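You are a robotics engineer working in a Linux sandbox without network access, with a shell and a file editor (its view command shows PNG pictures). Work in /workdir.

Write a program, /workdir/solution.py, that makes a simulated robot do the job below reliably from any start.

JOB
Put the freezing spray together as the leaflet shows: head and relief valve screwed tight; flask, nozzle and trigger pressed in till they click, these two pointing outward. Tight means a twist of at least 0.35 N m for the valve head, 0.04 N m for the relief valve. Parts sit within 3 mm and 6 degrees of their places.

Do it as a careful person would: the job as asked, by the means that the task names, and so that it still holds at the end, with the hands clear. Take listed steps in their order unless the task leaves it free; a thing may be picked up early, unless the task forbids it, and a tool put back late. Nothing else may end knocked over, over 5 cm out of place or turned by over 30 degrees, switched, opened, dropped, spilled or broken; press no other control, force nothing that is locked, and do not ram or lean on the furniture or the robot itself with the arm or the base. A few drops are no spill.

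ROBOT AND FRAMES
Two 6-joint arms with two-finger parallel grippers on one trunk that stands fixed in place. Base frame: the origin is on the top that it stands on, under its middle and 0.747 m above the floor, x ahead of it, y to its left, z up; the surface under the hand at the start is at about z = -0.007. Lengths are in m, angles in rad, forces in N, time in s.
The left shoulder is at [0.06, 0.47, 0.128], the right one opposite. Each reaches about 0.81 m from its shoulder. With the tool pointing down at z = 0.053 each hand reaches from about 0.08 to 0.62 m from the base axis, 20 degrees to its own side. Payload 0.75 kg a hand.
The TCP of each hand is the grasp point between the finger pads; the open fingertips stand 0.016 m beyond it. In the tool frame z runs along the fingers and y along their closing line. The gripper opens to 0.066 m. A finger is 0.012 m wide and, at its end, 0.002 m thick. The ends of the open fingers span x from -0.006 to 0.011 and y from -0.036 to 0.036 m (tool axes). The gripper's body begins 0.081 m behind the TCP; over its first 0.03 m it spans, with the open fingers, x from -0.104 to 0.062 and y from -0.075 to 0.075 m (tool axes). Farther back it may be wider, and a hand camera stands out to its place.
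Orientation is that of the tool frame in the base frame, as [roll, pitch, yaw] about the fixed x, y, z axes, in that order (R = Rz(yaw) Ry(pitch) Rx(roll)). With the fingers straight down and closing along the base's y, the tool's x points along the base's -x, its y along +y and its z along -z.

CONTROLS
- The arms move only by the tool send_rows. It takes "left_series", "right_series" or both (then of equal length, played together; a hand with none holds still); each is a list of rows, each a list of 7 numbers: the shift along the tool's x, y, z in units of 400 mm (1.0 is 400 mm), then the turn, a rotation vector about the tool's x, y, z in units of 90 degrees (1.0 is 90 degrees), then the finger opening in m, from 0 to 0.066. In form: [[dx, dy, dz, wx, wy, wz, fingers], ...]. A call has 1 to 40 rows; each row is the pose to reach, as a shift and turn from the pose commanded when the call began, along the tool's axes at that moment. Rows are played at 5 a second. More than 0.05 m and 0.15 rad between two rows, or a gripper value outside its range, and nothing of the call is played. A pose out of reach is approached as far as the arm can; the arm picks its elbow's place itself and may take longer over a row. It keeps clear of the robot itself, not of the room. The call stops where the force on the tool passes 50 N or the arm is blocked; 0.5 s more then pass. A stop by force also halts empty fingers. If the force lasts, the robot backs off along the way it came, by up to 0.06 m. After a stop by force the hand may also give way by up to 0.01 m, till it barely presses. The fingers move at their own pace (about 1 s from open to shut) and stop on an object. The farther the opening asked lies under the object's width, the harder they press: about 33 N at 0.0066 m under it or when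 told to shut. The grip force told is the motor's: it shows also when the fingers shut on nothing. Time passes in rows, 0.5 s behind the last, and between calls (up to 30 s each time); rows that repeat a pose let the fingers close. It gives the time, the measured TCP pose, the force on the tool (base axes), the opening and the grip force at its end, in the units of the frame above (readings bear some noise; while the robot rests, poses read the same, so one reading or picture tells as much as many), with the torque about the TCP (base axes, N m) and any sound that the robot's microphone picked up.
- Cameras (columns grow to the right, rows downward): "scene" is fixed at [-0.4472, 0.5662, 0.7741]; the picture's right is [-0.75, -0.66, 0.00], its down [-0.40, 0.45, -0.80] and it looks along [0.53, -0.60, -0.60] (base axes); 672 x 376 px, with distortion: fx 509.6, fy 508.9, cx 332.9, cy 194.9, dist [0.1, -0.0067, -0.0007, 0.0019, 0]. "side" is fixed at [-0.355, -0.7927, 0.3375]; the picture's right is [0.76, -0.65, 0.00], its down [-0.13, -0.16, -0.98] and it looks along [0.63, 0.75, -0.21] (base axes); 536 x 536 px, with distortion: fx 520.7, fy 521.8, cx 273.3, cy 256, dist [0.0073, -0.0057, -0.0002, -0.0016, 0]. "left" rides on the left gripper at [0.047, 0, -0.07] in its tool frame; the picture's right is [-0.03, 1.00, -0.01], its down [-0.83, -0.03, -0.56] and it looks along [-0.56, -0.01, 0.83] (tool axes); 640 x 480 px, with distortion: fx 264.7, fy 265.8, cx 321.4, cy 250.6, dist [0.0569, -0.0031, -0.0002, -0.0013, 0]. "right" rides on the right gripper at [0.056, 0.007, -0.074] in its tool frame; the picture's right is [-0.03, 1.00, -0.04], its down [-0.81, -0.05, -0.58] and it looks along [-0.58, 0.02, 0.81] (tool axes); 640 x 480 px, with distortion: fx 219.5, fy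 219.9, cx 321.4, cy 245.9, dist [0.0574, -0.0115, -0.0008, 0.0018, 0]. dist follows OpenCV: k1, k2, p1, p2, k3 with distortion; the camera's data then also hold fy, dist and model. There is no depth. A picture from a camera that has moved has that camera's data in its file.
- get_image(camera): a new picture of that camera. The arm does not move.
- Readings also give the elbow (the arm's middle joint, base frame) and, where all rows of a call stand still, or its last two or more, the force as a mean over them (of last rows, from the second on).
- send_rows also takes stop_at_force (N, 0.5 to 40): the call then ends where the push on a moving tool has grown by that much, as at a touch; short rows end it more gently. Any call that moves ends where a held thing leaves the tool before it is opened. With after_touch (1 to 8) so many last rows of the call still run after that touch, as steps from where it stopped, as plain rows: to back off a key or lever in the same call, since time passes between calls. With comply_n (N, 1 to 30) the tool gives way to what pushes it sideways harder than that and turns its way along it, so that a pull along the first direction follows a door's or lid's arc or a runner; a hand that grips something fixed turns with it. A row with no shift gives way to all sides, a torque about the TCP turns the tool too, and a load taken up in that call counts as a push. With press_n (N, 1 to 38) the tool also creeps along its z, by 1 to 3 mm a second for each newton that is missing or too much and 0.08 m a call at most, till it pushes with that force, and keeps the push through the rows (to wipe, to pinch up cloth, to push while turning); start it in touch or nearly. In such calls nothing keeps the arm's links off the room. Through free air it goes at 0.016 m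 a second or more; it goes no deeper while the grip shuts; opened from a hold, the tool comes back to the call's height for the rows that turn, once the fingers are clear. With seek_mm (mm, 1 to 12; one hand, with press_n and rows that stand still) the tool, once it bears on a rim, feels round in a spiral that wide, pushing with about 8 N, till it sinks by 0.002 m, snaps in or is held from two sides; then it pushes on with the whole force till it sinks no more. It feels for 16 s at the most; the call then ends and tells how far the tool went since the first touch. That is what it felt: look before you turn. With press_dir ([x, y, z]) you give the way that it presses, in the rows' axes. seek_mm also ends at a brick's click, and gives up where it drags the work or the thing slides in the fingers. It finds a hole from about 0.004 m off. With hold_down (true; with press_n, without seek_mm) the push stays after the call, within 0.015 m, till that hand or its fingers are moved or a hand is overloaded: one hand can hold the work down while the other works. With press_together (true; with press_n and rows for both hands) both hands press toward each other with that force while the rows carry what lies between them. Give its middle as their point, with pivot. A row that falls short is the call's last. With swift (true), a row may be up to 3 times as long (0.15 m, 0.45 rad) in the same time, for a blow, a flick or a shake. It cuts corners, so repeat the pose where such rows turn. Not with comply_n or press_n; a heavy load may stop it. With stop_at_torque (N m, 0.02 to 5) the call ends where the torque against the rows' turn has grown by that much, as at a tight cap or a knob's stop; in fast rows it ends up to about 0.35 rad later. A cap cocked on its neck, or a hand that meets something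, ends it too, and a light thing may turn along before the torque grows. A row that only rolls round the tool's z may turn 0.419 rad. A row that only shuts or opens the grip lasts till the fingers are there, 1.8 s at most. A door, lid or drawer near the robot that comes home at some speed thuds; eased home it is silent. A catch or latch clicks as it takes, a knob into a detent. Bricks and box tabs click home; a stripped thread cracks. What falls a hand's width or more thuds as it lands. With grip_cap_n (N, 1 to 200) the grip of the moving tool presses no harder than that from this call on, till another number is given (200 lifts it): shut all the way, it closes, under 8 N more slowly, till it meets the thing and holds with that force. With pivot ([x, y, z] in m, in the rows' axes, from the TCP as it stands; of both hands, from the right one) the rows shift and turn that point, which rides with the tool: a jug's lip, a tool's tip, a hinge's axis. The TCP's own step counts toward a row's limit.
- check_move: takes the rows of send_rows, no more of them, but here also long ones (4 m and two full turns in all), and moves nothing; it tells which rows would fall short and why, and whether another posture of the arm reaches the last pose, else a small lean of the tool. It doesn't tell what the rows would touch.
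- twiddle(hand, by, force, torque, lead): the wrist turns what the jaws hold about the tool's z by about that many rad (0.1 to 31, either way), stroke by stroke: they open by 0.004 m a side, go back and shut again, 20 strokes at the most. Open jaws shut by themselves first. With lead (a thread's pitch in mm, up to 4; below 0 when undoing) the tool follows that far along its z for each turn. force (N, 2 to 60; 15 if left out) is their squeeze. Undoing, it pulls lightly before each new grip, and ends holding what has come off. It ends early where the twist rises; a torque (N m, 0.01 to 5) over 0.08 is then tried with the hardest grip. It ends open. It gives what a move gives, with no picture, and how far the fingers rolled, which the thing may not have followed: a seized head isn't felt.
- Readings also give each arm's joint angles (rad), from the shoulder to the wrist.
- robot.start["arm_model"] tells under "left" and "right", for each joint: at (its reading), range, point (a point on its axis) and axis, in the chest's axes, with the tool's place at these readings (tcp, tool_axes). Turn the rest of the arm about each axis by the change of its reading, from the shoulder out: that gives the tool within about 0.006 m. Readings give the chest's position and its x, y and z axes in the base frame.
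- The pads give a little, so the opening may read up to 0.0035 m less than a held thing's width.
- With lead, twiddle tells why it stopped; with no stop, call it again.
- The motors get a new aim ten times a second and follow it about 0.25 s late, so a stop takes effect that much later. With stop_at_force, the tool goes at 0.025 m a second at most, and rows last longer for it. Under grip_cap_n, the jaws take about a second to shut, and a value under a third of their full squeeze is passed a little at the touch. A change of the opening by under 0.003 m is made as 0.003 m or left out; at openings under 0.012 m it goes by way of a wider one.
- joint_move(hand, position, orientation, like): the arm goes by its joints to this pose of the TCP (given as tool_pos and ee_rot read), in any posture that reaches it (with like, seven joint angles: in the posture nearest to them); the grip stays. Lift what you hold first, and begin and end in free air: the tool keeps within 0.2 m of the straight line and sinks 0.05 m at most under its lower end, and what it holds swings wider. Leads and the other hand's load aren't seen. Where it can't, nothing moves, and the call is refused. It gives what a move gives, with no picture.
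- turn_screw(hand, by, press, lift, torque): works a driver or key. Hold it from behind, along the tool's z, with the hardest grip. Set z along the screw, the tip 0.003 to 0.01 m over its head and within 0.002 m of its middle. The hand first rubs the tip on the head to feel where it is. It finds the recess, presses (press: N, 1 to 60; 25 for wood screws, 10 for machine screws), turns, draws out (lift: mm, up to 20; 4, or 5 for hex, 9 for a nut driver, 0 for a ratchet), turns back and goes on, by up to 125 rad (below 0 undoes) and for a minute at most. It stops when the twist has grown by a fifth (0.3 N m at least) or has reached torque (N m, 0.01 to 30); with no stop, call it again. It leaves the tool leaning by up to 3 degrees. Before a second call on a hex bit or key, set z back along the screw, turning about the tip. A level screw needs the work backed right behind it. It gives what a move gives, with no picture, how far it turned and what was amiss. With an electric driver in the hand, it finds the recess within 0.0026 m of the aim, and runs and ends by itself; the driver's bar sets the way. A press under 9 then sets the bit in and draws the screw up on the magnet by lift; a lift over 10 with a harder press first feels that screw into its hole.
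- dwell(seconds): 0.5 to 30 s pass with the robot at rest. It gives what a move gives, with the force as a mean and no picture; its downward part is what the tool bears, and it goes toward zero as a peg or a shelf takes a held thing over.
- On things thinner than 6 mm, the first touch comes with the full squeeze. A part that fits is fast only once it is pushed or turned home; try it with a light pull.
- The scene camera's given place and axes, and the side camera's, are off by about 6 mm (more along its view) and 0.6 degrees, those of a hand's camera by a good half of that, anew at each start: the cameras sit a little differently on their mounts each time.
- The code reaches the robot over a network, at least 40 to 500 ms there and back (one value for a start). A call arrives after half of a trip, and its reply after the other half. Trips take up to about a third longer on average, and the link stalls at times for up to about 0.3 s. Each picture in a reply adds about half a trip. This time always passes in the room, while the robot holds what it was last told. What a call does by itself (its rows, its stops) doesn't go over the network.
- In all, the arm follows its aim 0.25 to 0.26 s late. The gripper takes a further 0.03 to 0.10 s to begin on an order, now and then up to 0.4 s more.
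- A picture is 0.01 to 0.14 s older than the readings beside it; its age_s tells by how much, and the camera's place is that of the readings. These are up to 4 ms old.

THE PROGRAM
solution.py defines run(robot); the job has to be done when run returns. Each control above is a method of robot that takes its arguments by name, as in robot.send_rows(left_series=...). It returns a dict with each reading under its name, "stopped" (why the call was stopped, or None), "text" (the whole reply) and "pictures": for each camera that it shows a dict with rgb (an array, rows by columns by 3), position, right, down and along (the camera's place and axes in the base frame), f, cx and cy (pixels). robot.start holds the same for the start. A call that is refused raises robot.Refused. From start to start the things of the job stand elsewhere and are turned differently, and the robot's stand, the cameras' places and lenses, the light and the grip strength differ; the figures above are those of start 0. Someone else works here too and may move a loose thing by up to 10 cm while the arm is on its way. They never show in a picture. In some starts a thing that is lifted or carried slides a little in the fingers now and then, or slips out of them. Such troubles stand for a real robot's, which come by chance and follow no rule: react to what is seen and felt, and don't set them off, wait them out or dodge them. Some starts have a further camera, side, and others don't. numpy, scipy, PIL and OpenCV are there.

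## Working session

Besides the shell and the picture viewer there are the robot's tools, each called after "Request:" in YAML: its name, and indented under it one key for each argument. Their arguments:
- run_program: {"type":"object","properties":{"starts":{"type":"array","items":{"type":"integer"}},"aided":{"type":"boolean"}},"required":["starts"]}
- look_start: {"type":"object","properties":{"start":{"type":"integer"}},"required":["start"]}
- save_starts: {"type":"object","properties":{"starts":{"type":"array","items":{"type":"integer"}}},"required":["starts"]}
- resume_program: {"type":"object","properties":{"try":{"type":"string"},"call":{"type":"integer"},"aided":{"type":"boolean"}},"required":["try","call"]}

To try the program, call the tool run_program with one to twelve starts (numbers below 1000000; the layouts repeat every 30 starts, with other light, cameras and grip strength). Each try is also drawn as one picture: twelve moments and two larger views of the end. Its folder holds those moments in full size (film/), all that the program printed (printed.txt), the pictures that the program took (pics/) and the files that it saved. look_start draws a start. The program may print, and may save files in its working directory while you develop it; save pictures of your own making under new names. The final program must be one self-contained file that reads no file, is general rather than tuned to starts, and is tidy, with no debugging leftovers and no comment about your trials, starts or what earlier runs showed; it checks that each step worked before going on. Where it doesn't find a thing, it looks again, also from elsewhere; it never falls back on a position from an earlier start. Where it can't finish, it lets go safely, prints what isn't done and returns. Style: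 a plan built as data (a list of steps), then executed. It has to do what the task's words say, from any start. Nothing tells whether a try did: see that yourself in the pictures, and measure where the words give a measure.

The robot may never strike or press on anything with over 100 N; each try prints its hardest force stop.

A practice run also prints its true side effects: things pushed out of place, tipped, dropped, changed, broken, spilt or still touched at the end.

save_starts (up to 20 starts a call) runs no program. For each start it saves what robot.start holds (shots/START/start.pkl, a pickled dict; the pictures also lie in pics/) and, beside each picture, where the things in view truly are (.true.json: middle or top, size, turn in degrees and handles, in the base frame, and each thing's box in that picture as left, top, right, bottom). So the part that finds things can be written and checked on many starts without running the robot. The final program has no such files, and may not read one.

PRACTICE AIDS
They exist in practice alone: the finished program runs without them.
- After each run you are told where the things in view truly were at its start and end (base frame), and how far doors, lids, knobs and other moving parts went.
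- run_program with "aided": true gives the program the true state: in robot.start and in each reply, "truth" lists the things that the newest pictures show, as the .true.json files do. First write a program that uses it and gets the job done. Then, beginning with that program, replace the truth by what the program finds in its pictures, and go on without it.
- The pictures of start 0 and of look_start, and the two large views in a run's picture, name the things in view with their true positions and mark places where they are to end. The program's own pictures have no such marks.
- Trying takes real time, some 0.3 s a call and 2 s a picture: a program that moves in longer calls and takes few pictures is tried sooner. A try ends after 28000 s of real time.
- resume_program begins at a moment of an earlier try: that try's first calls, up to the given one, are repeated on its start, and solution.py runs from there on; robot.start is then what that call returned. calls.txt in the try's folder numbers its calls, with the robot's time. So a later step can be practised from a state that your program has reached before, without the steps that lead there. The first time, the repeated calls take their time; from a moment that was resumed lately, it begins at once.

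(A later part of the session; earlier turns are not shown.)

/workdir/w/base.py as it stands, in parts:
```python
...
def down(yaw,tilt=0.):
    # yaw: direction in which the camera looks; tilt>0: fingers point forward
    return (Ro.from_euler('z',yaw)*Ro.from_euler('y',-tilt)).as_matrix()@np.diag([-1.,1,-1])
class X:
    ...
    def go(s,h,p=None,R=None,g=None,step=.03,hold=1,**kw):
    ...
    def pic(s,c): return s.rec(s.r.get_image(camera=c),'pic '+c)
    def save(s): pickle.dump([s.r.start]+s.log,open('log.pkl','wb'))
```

View /workdir/w/a.png

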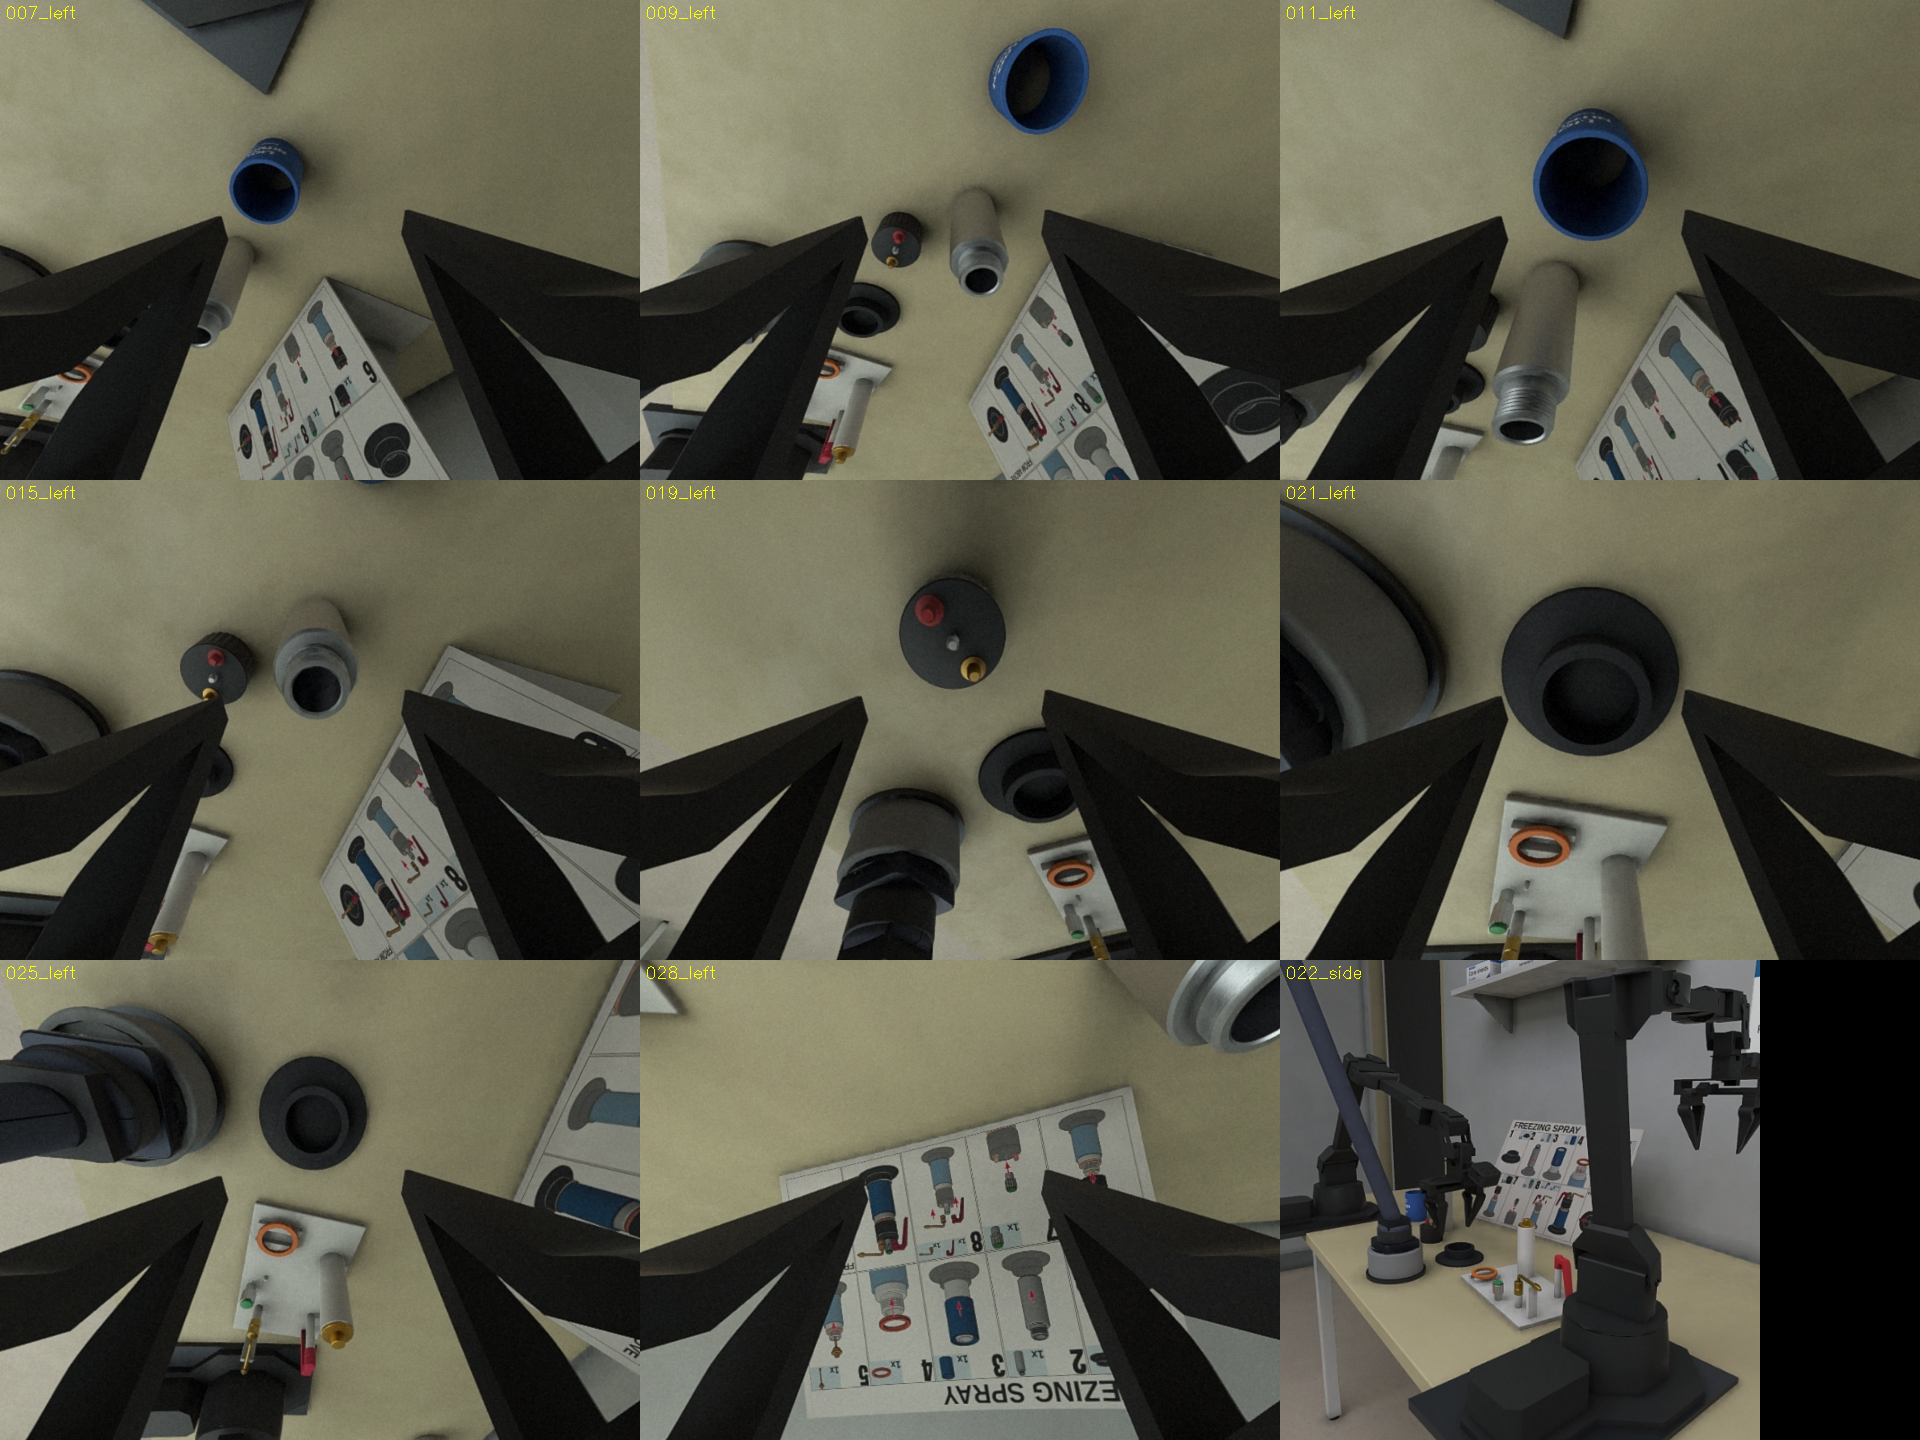

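View /workdir/w/b.png

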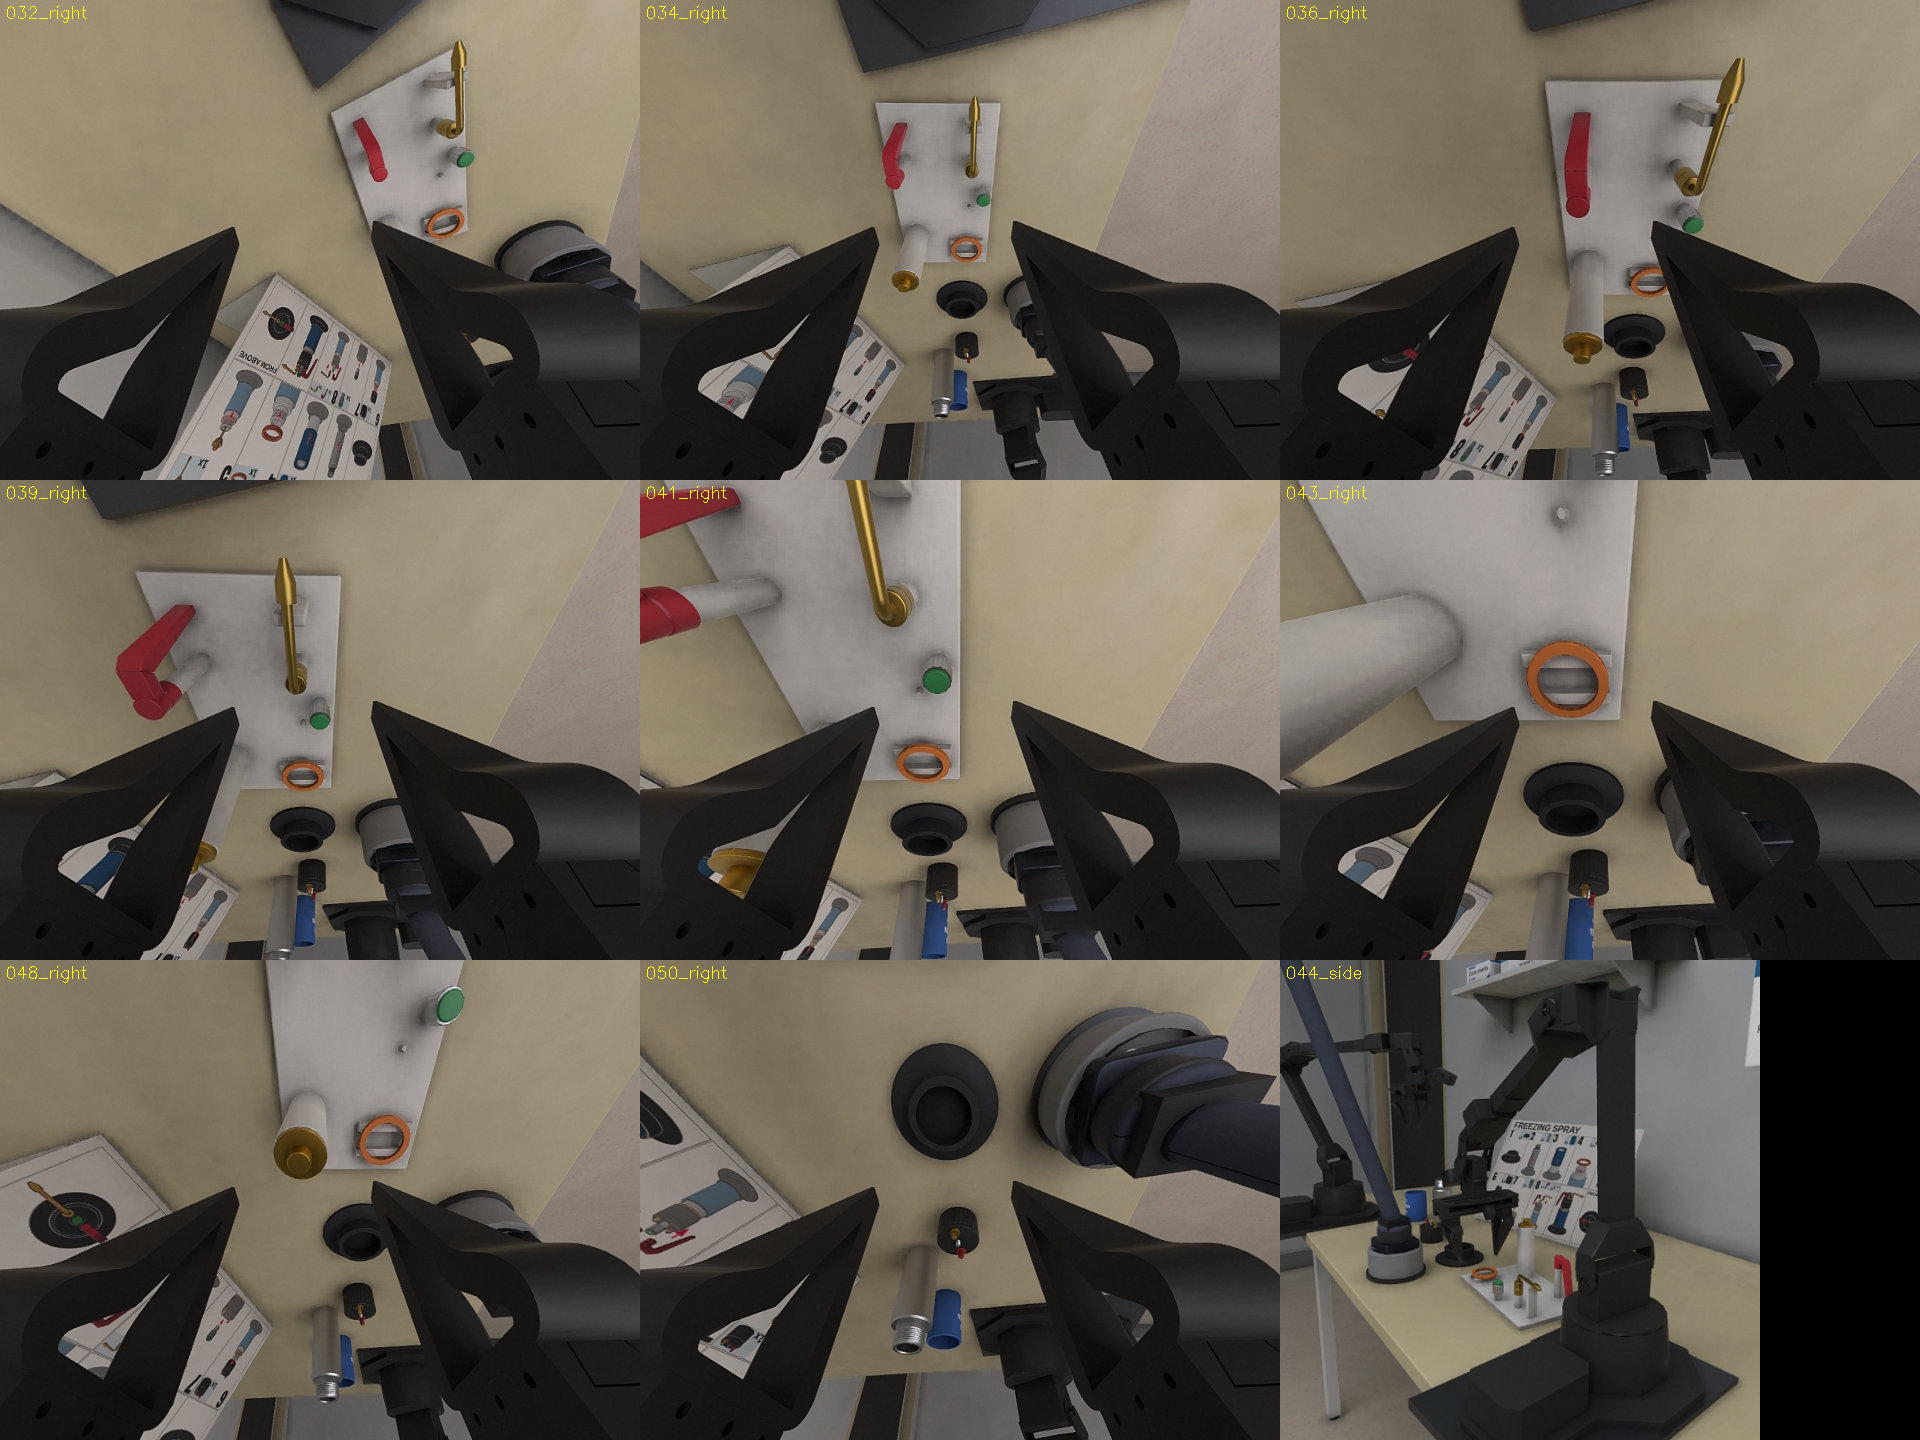

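```bash
cd /workdir; cat > w/ov.py <<'E'
import pickle,numpy as np,cv2,sys
L=pickle.load(open('runs/004_start0/log.pkl','rb'))
T={t['name']:t for t in L[0]['truth']}
def proj(c,P):
    R=np.array([c['right'],c['down'],c['along']]); q=(np.atleast_2d(P)-c['position'])@R.T
    K=np.array([[c['f'],0,c['cx']],[0,c['fy'],c['cy']],[0,0,1]])
    return cv2.projectPoints(q,np.zeros(3),np.zeros(3),K,np.array(c['dist']))[0][:,0],q[:,2]
a=np.linspace(0,2*np.pi,60); C=np.c_[np.cos(a),np.sin(a),0*a]
out=[]
for r in L[1:]:
    for n,c in r['pictures'].items():
        if n not in('left','right'): continue
        im=c['rgb'][...,::-1].copy()
        for nm,top,rad in[('spray foot',0,.05),('spray foot',1,.029),('insulating sleeve',1,.0275),('spray flask',1,.016),('spray flask',0,.024),('valve head',0,.026),('dip tube',1,.005),('relief valve',1,.008)]:
            t=T[nm]; u,z=proj(c,C*rad+[*t['centre'][:2],t['foot_top_z'][top]])
            if z.min()>.02: cv2.polylines(im,[(u*16).astype(np.int32)],True,(0,255,255),1,cv2.LINE_AA,4)
        out.append(im)
o=[out[i][40:340,120:520] for i in(1,2,3,4,5,6,10,13,15,16)]
cv2.imwrite('w/a.png',np.vstack([np.hstack(o[:5]),np.hstack(o[5:])]))
im=cv2.imread('runs/004_start0/pics/028_left.png')[130:460,140:520]
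cv2.imwrite('w/b.png',cv2.resize(im[::-1,::-1],None,fx=3,fy=3,interpolation=cv2.INTER_CUBIC))
E
python3 w/ov.py
```

```text
(no output)
```

View /workdir/w/a.png

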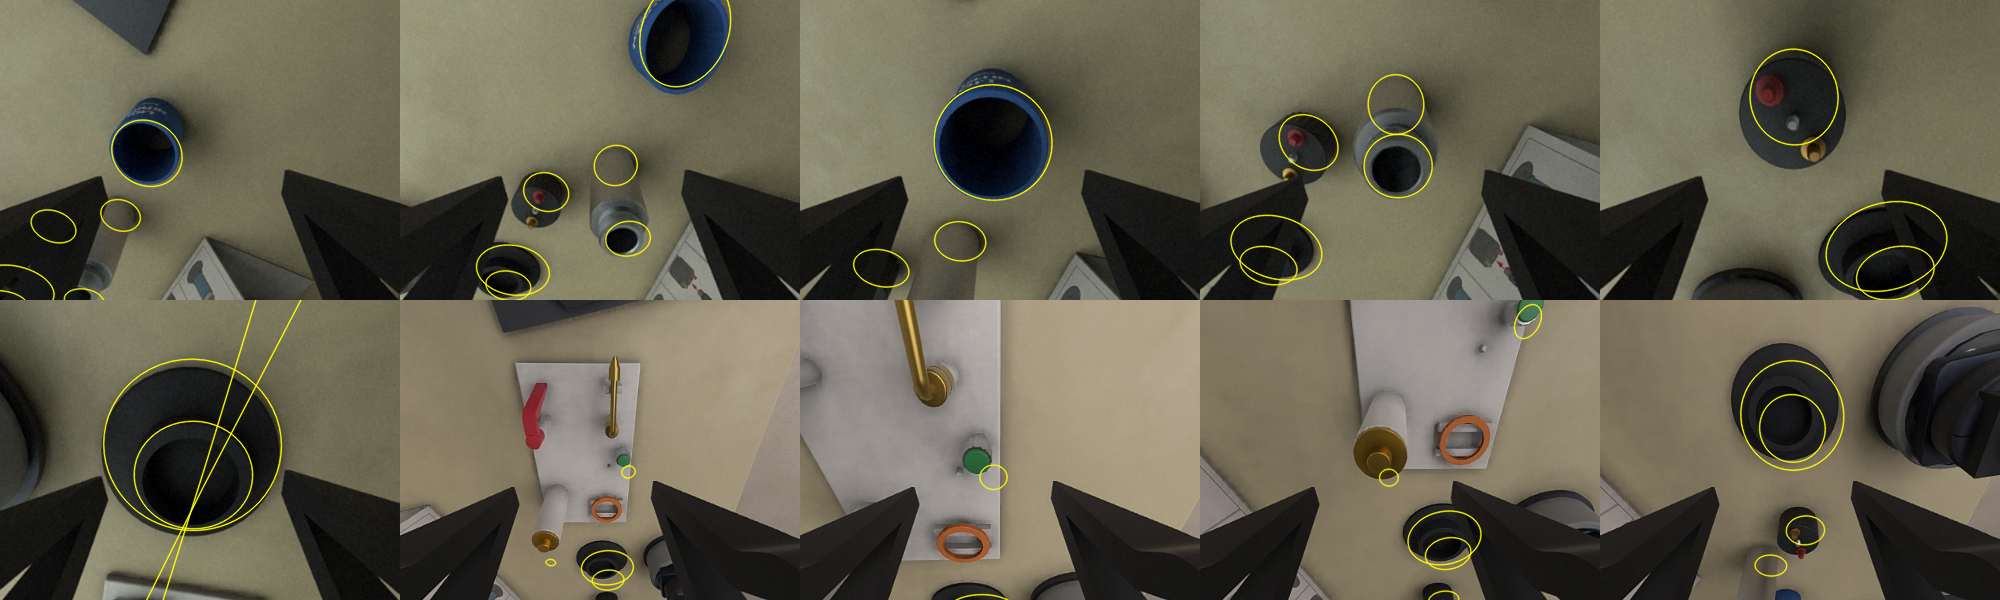

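View /workdir/w/b.png

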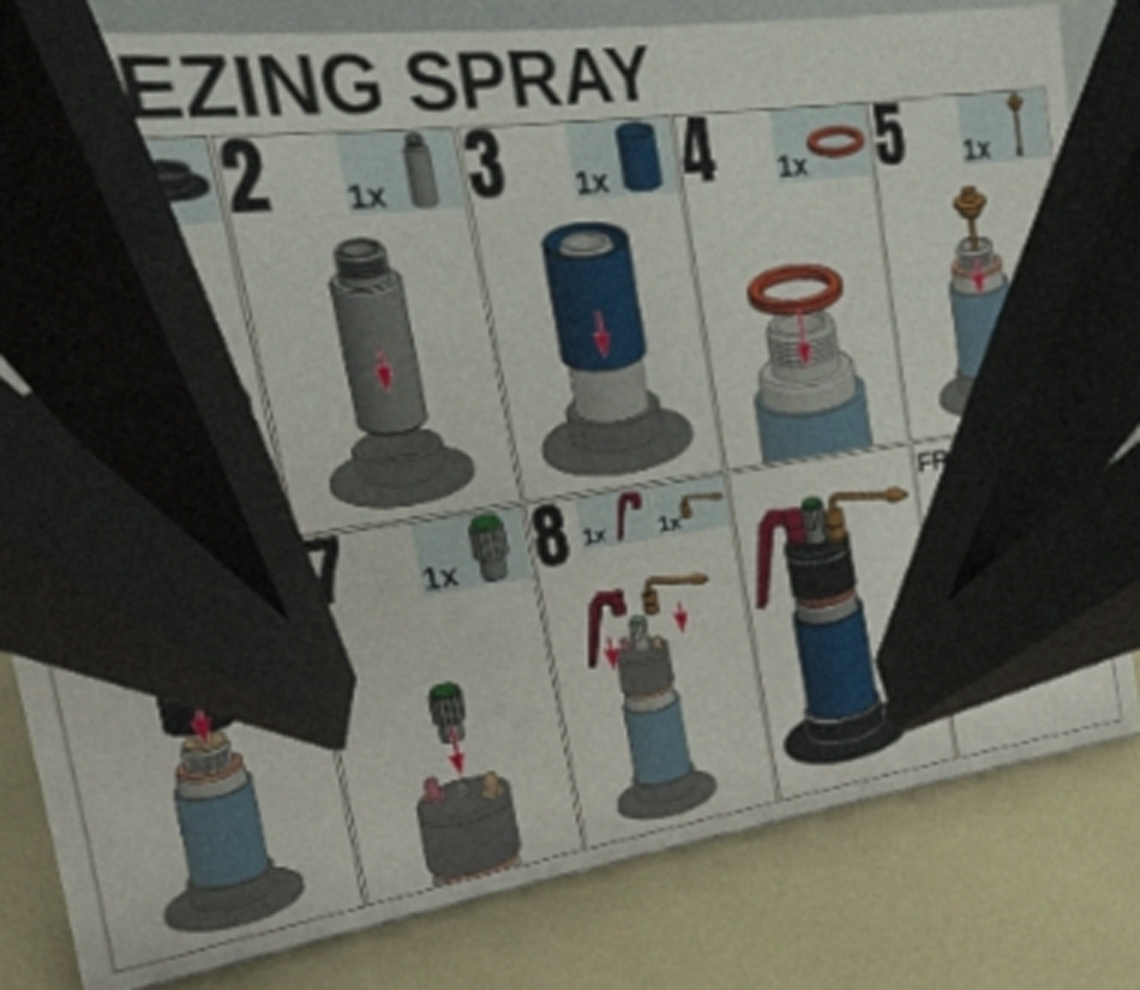

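```bash
cd /workdir; cat >> w/base.py <<'E'
JI=[0,1,3,4,5,6]
class Kin:
    def __init__(s,start,h):
        m=start['arm_model'][h]; c=np.array(start['chest position'])
        s.at=np.array(m['at'])[JI]; s.pt=np.array(m['point'])[JI]+c; s.ax=np.array(m['axis'])[JI]; s.ax/=np.linalg.norm(s.ax,axis=1)[:,None]
        s.tcp=np.array(m['tcp'])+c; s.R=Ro.from_matrix(np.array(m['tool_axes']).T).as_matrix()
    def fk(s,q,jac=False):
        R=np.eye(3); t=np.zeros(3); A=[];P=[]
        for j in range(6):
            A.append(R@s.ax[j]); P.append(R@s.pt[j]+t)
            Q=cv2.Rodrigues(s.ax[j]*(q[j]-s.at[j]))[0]; t=t+R@(s.pt[j]-Q@s.pt[j]); R=R@Q
        p=R@s.tcp+t
        if jac: return p,R@s.R,np.vstack([np.cross(A,p-np.array(P)).T,np.array(A).T])
        return p,R@s.R
    def ik(s,p,R,q):
        q=np.array(q,float)
        for _ in range(30):
            a,B,J=s.fk(q,True); e=np.r_[p-a,Ro.from_matrix(R@B.T).as_rotvec()]
            d=np.linalg.solve(J.T@J+1e-6*np.eye(6),J.T@e); q+=d*min(1,.4/(abs(d).max()+1e-12))
            if abs(d).max()<1e-7: break
        return q
E
cat w/base.py - > solution.py <<'E'
def run(robot):
    x=X(robot)
    try:
        for h,sg in(('left',1),('right',-1)):
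            x.go(h,[.3,.47*sg,.1],down(0,-.3))
            for g in(.066,.05,.035,.02,.01,0,.066):
                x.go(h,g=g); x.pic(h)
            x.go(h,[.3,.4*sg,.22],down(-.5*sg))
        # close-ups
        x.go('left',[.1,.24,.18],down(-1.2,.0))
        x.go('left',[.11,.2,.06],down(-1.1,.3)); x.pic('left')
        x.go('left',[.11,.2,.18],down(-1.1,.0))
        x.go('left',[.2,.24,.12],down(-1.3,.6)); x.pic('left')
        x.go('left',[.2,.23,.16],down(-1.3,.4)); x.pic('left')
        x.go('left',[.14,.06,.18],down(-1.5,.2)); x.pic('left')
        x.go('left',[.134,.05,.06],down(-1.5,.3)); x.pic('left')
        x.go('left',[.12,-.09,.05],down(-1.6,.4)); x.pic('left')
        x.go('left',[.16,-.12,.11],down(-1.5,.7)); x.pic('left')
        x.go('left',[.16,-.05,.2],down(-1.5,.7)); x.pic('left')
        x.go('left',[.2,.2,.22],down(-1.5,.3))
        x.go('right',[.25,-.3,.15],down(2.,0)); x.pic('right')
        x.go('right',[.22,-.3,.06],down(2.95,.5)); x.pic('right')
        x.go('right',[.22,-.3,.05],down(2.95,.8)); x.pic('right')
        x.go('right',[.22,-.3,.15],down(2.95,.3)); x.pic('right')
        x.go('right',[.02,-.25,.17],down(1.5,0))
        x.go('right',[.02,-.27,.15],down(-.15,.0)); x.pic('right')
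        x.go('right',[.02,-.27,.05],down(-.15,.4)); x.pic('right')
        x.go('right',[.03,-.26,.04],down(-.15,.7)); x.pic('right')
        x.go('right',[.04,-.22,.04],down(-.15,.7)); x.pic('right')
        x.go('right',[.02,-.27,.2],down(0.5,0))
        x.go('right',[.2,-.2,.22],down(1.4,0))
        x.go('left',[.2,.1,.22],down(-1.57,1.0)); x.pic('left')
        x.go('right',[.2,-.08,.2],down(1.57,0)); x.pic('left')
        x.go('right',[.2,-.08,.2],down(0,0)); x.pic('left')
        x.go('right',g=0); x.pic('left')
        x.go('right',[.2,-.08,.2],down(1.57,0)); x.pic('left')
        x.go('left',[.25,.35,.22],down(-.6,0))
        # joint id
        h='right'; K=Kin(robot.start,h)
        x.go(h,[.13,-.15,.17],down(1.4),g=.066); x.pic(h)
        q0=K.ik(*x.cmd[h],np.array(x.last[h+'_joint angles'])[JI])
        for j in range(6):
            for a in(.02,.04,.042,.044,.05,.04,.03,.02,.01,0,-.02,-.04,-.042,-.044,-.03,-.02,-.01,0):
                q=q0.copy(); q[j]+=a; x.go(h,*K.fk(q),hold=0); x.log[-1]['id']=(j,a)
                if a in(.05,0,-.044,.02,-.02): x.pic(h)
    finally: x.save()
E
```

```text
(no output)
```

Request:
run_program:
  starts: [0]
  aided: true

```text
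start 0: the program ran to its end; ended at 196 s after 239 calls; force stops 0; side effects: none; picture: runs/005_start0/film.png
truly, at the start (base frame, m): spray foot middle [0.134, -0.01, 0.006], turned -97.0 degrees; insulating sleeve middle [0.205, 0.312, 0.031], turned -121.0 degrees; seal ring middle [0.104, -0.141, 0.011]; dip tube middle [0.171, -0.178, 0.057], turned -103.0 degrees; spray flask middle [0.213, 0.189, 0.056], turned -133.0 degrees; valve head middle [0.148, 0.131, 0.018], turned -88.0 degrees; relief valve middle [0.07, -0.227, 0.017], turned -145.0 degrees; spray nozzle middle [0.074, -0.296, 0.041], turned -100.0 degrees; spray trigger middle [0.15, -0.296, 0.037], turned 80.0 degrees; drying beads tub middle [0.449, -0.695, 0.038], turned -134.0 degrees; spray parts stand middle [0.123, -0.22, 0.045], turned -100.0 degrees
truly, at the end (base frame, m): spray foot middle [0.134, -0.01, 0.006], turned -97.0 degrees; insulating sleeve middle [0.205, 0.312, 0.031], turned -121.0 degrees; seal ring middle [0.104, -0.141, 0.011]; dip tube middle [0.171, -0.178, 0.057], turned -103.0 degrees; spray flask middle [0.213, 0.189, 0.056], turned -133.0 degrees; valve head middle [0.148, 0.131, 0.018], turned -88.0 degrees; relief valve middle [0.07, -0.227, 0.017], turned -145.0 degrees; spray nozzle middle [0.074, -0.296, 0.041], turned -100.0 degrees; spray trigger middle [0.15, -0.296, 0.037], turned 80.0 degrees; spray parts stand middle [0.123, -0.22, 0.045], turned -100.0 degrees; leaflet middle [0.443, 0.026, 0.123], turned -84.0 degrees
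 [ 1.7 -0.5 -4. ] [-0.6 -0.8 -0. ] F [-0.2, -5.4, -2.0] op 0.066 None []
209 right t 177.8 to [ 0.1309 -0.1461  0.17  ] err [ 1.7 -0.9 -4. ] [-0.8 -0.8 -0. ] F [1.0, -2.9, -2.4] op 0.066 None []
211 right t 178.8 to [ 0.1304 -0.148   0.17  ] err [ 1.  -0.2 -4. ] [-0.6 -0.6 -0. ] F [-1.6, -1.4, -0.8] op 0.066 None []
212 right t 179.7 to [ 0.13 -0.15  0.17] err [ 1.7  0.5 -4. ] [-0.4 -0.8 -0. ] F [2.2, 2.8, 0.1] op 0.066 None []
214 right t 180.7 to [ 0.13 -0.15  0.17] err [ 1.7  0.5 -4. ] [-0.3 -0.8  0.2] F [1.1, 3.5, 2.9] op 0.066 None []
216 right t 181.7 to [ 0.13 -0.15  0.17] err [ 1.7  0.5 -4. ] [-0.4 -0.8  0.1] F [2.4, 4.4, 3.9] op 0.066 None []
217 right t 182.5 to [ 0.13 -0.15  0.17] err [ 1.7  0.5 -4. ] [-0.4 -0.8  0.3] F [2.2, 4.8, 2.6] op 0.066 None []
218 right t 183.3 to [ 0.13 -0.15  0.17] err [ 1.7  0.5 -4. ] [-0.3 -0.8 -0. ] F [2.5, 4.5, 3.1] op 0.066 None []
219 right t 184.2 to [ 0.13 -0.15  0.17] err [ 1.7  0.5 -4. ] [-0.3 -0.8  0.3] F [2.3, 4.5, 2.9] op 0.066 None []
221 right t 185.2 to [ 0.13 -0.15  0.17] err [ 1.6  0.3 -4.3] [-0.4 -0.8 -0.3] F [1.9, 7.7, 3.6] op 0.066 None []
222 right t 186.0 to [ 0.13 -0.15  0.17] err [ 1.6  0.3 -4.3] [-0.3 -0.8 -0.3] F [-0.3, -0.1, -1.8] op 0.066 None []
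223 right t 186.8 to [ 0.13 -0.15  0.17] err [ 1.6  0.3 -4.3] [-0.4 -0.8 -0.4] F [-0.9, 2.8, -0.4] op 0.066 None []
225 right t 187.8 to [ 0.13 -0.15  0.17] err [ 1.6  0.3 -4.3] [-0.3 -0.8 -0.4] F [-0.1, 1.7, 0.3] op 0.066 None []
226 right t 188.7 to [ 0.13 -0.15  0.17] err [ 1.6  0.3 -4.3] [-0.3 -0.9 -0.3] F [-1.1, 3.0, 1.4] op 0.066 None []
228 right t 189.6 to [ 0.13 -0.15  0.17] err [ 1.6  0.3 -4.3] [-0.5 -0.8 -0.4] F [0.4, 4.1, 3.0] op 0.066 None []
230 right t 190.6 to [ 0.13 -0.15  0.17] err [ 1.6  0.3 -4.3] [-0.4 -0.8 -0.1] F [-1.0, 1.7, 0.3] op 0.066 None []
231 right t 191.5 to [ 0.13 -0.15  0.17] err [ 1.6  0.3 -4.3] [-0.4 -0.9 -0.2] F [-0.2, 3.0, 0.4] op 0.066 None []
232 right t 192.3 to [ 0.13 -0.15  0.17] err [ 1.6  0.3 -4.3] [-0.4 -0.9 -0.3] F [-0.1, 1.7, 0.1] op 0.066 None []
234 right t 193.3 to [ 0.13 -0.15  0.17] err [ 1.6  0.3 -4.3] [-0.4 -0.8  0.3] F [-1.2, 2.5, -0.8] op 0.066 None []
235 right t 194.2 to [ 0.13 -0.15  0.17] err [ 1.6  0.3 -4.3] [-0.4 -0.8  0.3] F [-0.7, 1.6, -0.8] op 0.066 None []
237 right t 195.2 to [ 0.13 -0.15  0.17] err [ 1.6  0.1 -4.5] [-0.4 -0.8  0.4] F [2.2, 6.4, 4.3] op 0.066 None []
238 right t 196.0 to [ 0.13 -0.15  0.17] err [ 1.8  0.  -4.6] [-0.5 -0.8  0.4] F [-0.9, 1.5, -0.7] op 0.066 None []
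```

```bash
cd /workdir; cat > w/id.py <<'E'
import sys; sys.path.insert(0,'w')
from base import *
L=pickle.load(open('runs/005_start0/log.pkl','rb'))
K={h:Kin(L[0],h) for h in('left','right')}
E=[];pj=None
for r in L[1:]:
    if 'time' not in r: continue
    h=r['tag'].split()[1]; k=K[h]
    q=np.array(r[h+'_joint angles'])[JI]; p=np.array(r[h+'_tool_pos']); R=Ro.from_euler('xyz',r[h+'_ee_rot']).as_matrix()
    a,B=k.fk(q); E.append(np.r_[(a-p)*1000,Ro.from_matrix(B@R.T).as_rotvec()*1000])
    qc=k.ik(*r['cmd'][h],q); qm=k.ik(p,R,q)
    if 'id' in r:
        j,al=r['id']
        if j!=pj: print('\nj',j,end=': '); pj=j
        print(f'{al*1000:.0f}>{(al+qm[j]-qc[j])*1000:.1f}',end=' ')
    elif len(E)>18: print(h[0],np.round(q,2),np.round((qm-qc)*1000).astype(int))
print('\nfk err',np.mean(E,0),np.std(E,0))
E
python3 w/id.py; cd runs/005_start0/pics; ls *.png | tr '\n' ' ' | cut -c1-700
```

```text
l [ 1.41 -0.41  2.14 -0.02  1.42  0.22] [ 13  -8  13 -18   7  22]
l [ 1.46 -0.26  2.48 -0.2   0.64  0.5 ] [ -4   2  -1 -20   1  12]
l [ 1.4  -0.26  2.02 -0.02  1.39  0.3 ] [ 13  -1  12 -20  -8  17]
l [ 0.85 -0.54  2.57  0.42  0.62 -0.74] [ 15  11  -4 -32  -6  25]
l [ 0.95 -0.49  2.33  0.16  0.93 -0.43] [  0  -6  12 -12  -8   3]
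l [ 1.37  0.08  1.66  0.01  1.21 -0.13] [  4   5  14 -17 -11   9]
l [ 1.38  0.19  1.94  0.03  0.72 -0.14] [ -2   2  -4 -27   6  18]
l [ 1.44  0.56  1.43  0.06  0.77 -0.2 ] [ -1  -3  24 -28  -9  14]
l [ 1.38  0.51  1.46  0.14  0.52 -0.23] [  1  38   7 -22   2   5]
l [ 1.35  0.2   1.61  0.14  0.68 -0.23] [  6  32  -2 -24   4  12]
l [ 1.01 -0.34  1.98  0.13  1.24 -0.52] [ 11  19  -6 -16  -6  13]
r [ 0.72 -0.31  2.15 -0.01  1.3  -1.26] [-7 -8 -7 -7  5  8]
r [ 0.54  0.01  2.24  0.33  1.27 -2.57] [  5 -11   0  -6 -11  12]
r [ 0.45  0.22  2.15  0.44  1.45 -2.71] [ 4 -8  2 -9 -8 10]
r [ 0.63 -0.23  2.14  0.21  1.46 -2.36] [  2  20  10  -7 -12   3]
r [ 1.76 -0.44  2.2  -0.02  1.38  0.26] [  5  -5  12 -15  -3   7]
r [ 1.77 -0.47  2.3  -0.02  1.33  1.92] [  6  21   3 -17  -2   5]
r [ 2.08 -0.14  2.44 -0.36  1.12  2.43] [ 0 -3  6 -8  2  8]
r [ 2.17  0.09  2.37 -0.52  1.26  2.63] [ -2   3  15 -10  -3   8]
r [ 2.07  0.16  2.26 -0.58  1.26  2.56] [ -5   8  16 -16   0  13]
r [ 1.78 -0.49  2.16 -0.02  1.5   1.28] [ 13  23  11 -19  -5  15]
r [ 1.09 -0.18  1.81 -0.01  1.52 -0.3 ] [  3  -1   6 -14  -2   5]
l [ 0.98 -0.32  2.23  1.02  0.58 -1.31] [ 13  -8  -5 -36  -7  25]
r [ 1.22  0.18  1.44 -0.01  1.52 -0.34] [ -4  -3  16 -13  -7   5]
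r [ 1.23  0.19  1.44 -0.01  1.53  1.23] [  1  -1  11 -13  -3   2]
r [ 1.23  0.19  1.43 -0.01  1.53  1.23] [  4   2   6 -16   0   5]
r [ 1.23  0.19  1.42 -0.01  1.53 -0.33] [  3   5   2 -11   0   9]
l [ 0.57 -0.45  2.04 -0.    1.55 -0.03] [  8 -10   7  -5  -3   6]
r [ 1.36 -0.05  1.85 -0.02  1.37 -0.04] [  0  33 -12 -15  11  -1]

j 0: 20>18.0 40>40.4 42>45.6 44>48.0 50>52.0 40>51.7 30>37.8 20>29.8 10>21.7 0>11.9 -20>-5.6 -40>-27.8 -42>-33.1 -44>-33.8 -30>-28.3 -20>-19.6 -10>-7.5 0>3.1 
j 1: 20>29.8 40>34.4 42>35.9 44>39.1 50>43.0 40>43.6 30>43.5 20>43.5 10>39.3 0>33.6 -20>12.7 -40>-9.8 -42>-11.5 -44>-11.5 -30>-11.5 -20>-12.4 -10>-12.0 0>-1.3 
j 2: 20>20.0 40>38.5 42>39.1 44>46.3 50>47.5 40>47.2 30>42.5 20>24.3 10>14.6 0>6.8 -20>-7.5 -40>-29.7 -42>-33.4 -44>-33.5 -30>-29.9 -20>-24.3 -10>-13.6 0>0.7 
j 3: 20>1.4 40>17.8 42>23.9 44>23.9 50>30.2 40>28.1 30>17.9 20>8.6 10>-0.8 0>-13.1 -20>-30.6 -40>-50.0 -42>-52.2 -44>-52.2 -30>-52.2 -20>-39.9 -10>-30.6 0>-14.2 
j 4: 20>5.1 40>32.8 42>34.8 44>34.8 50>44.0 40>38.1 30>31.0 20>19.9 10>8.3 0>0.3 -20>-13.2 -40>-39.5 -42>-41.6 -44>-41.6 -30>-36.4 -20>-22.5 -10>-15.2 0>-9.4 
j 5: 20>24.7 40>45.6 42>45.6 44>52.6 50>52.6 40>52.8 30>43.8 20>34.8 10>24.9 0>13.9 -20>-5.0 -40>-29.9 -42>-29.9 -44>-29.9 -30>-25.9 -20>-16.0 -10>-9.1 0>1.2 
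fk err [ 0.0463 -0.2337  0.1725  0.0874 -0.149  -0.1436] [0.2234 0.2086 0.2316 0.9897 0.7822 1.0164]
000_left.png 000_right.png 000_scene.png 000_side.png 003_left.png 005_left.png 008_left.png 010_left.png 012_left.png 014_left.png 017_left.png 022_right.png 024_right.png 026_right.png 028_right.png 031_right.png 033_right.png 035_right.png 040_left.png 044_left.png 046_left.png 049_left.png 051_left.png 053_left.png 056_left.png 058_left.png 062_right.png 064_right.png 066_right.png 069_right.png 073_right.png 075_right.png 077_right.png 079_right.png 085_left.png 087_left.png 090_left.png 092_left.png 095_left.png 099_right.png 101_right.png 106_right.png 111_right.png 114_right.png 116_right.png 121_right.png 124_right.png 127_right.png 130_right.png 135_right.png 140_right.png 143_righ
```

```bash
cd /workdir/runs/005_start0/pics; python3 - <<'E'
import cv2,numpy as np
fs='040_left 044_left 046_left 051_left 053_left 056_left 064_right 066_right 075_right 077_right 079_right 069_right'.split()
T=[]
for f in fs:
    im=cv2.imread(f+'.png')[::-1,::-1][60:460,80:560].copy(); im=(255*(im/255.)**.75).astype(np.uint8); cv2.putText(im,f,(5,390),0,.55,(0,0,255),1); T.append(im)
cv2.imwrite('/workdir/w/a.png',np.vstack([np.hstack(T[i:i+4]) for i in range(0,12,4)]))
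fs='008_left 014_left 026_right 033_right 087_left 090_left 092_left 095_left'.split()
T=[]
for f in fs:
    im=cv2.imread(f+'.png')[::-1,::-1]; im=cv2.resize((255*(im/255.)**.6).astype(np.uint8),(480,360),interpolation=cv2.INTER_AREA); cv2.putText(im,f,(5,350),0,.55,(0,0,255),1); T.append(im)
cv2.imwrite('/workdir/w/b.png',np.vstack([np.hstack(T[i:i+4]) for i in range(0,8,4)]))
E
```

```text
(no output)
```

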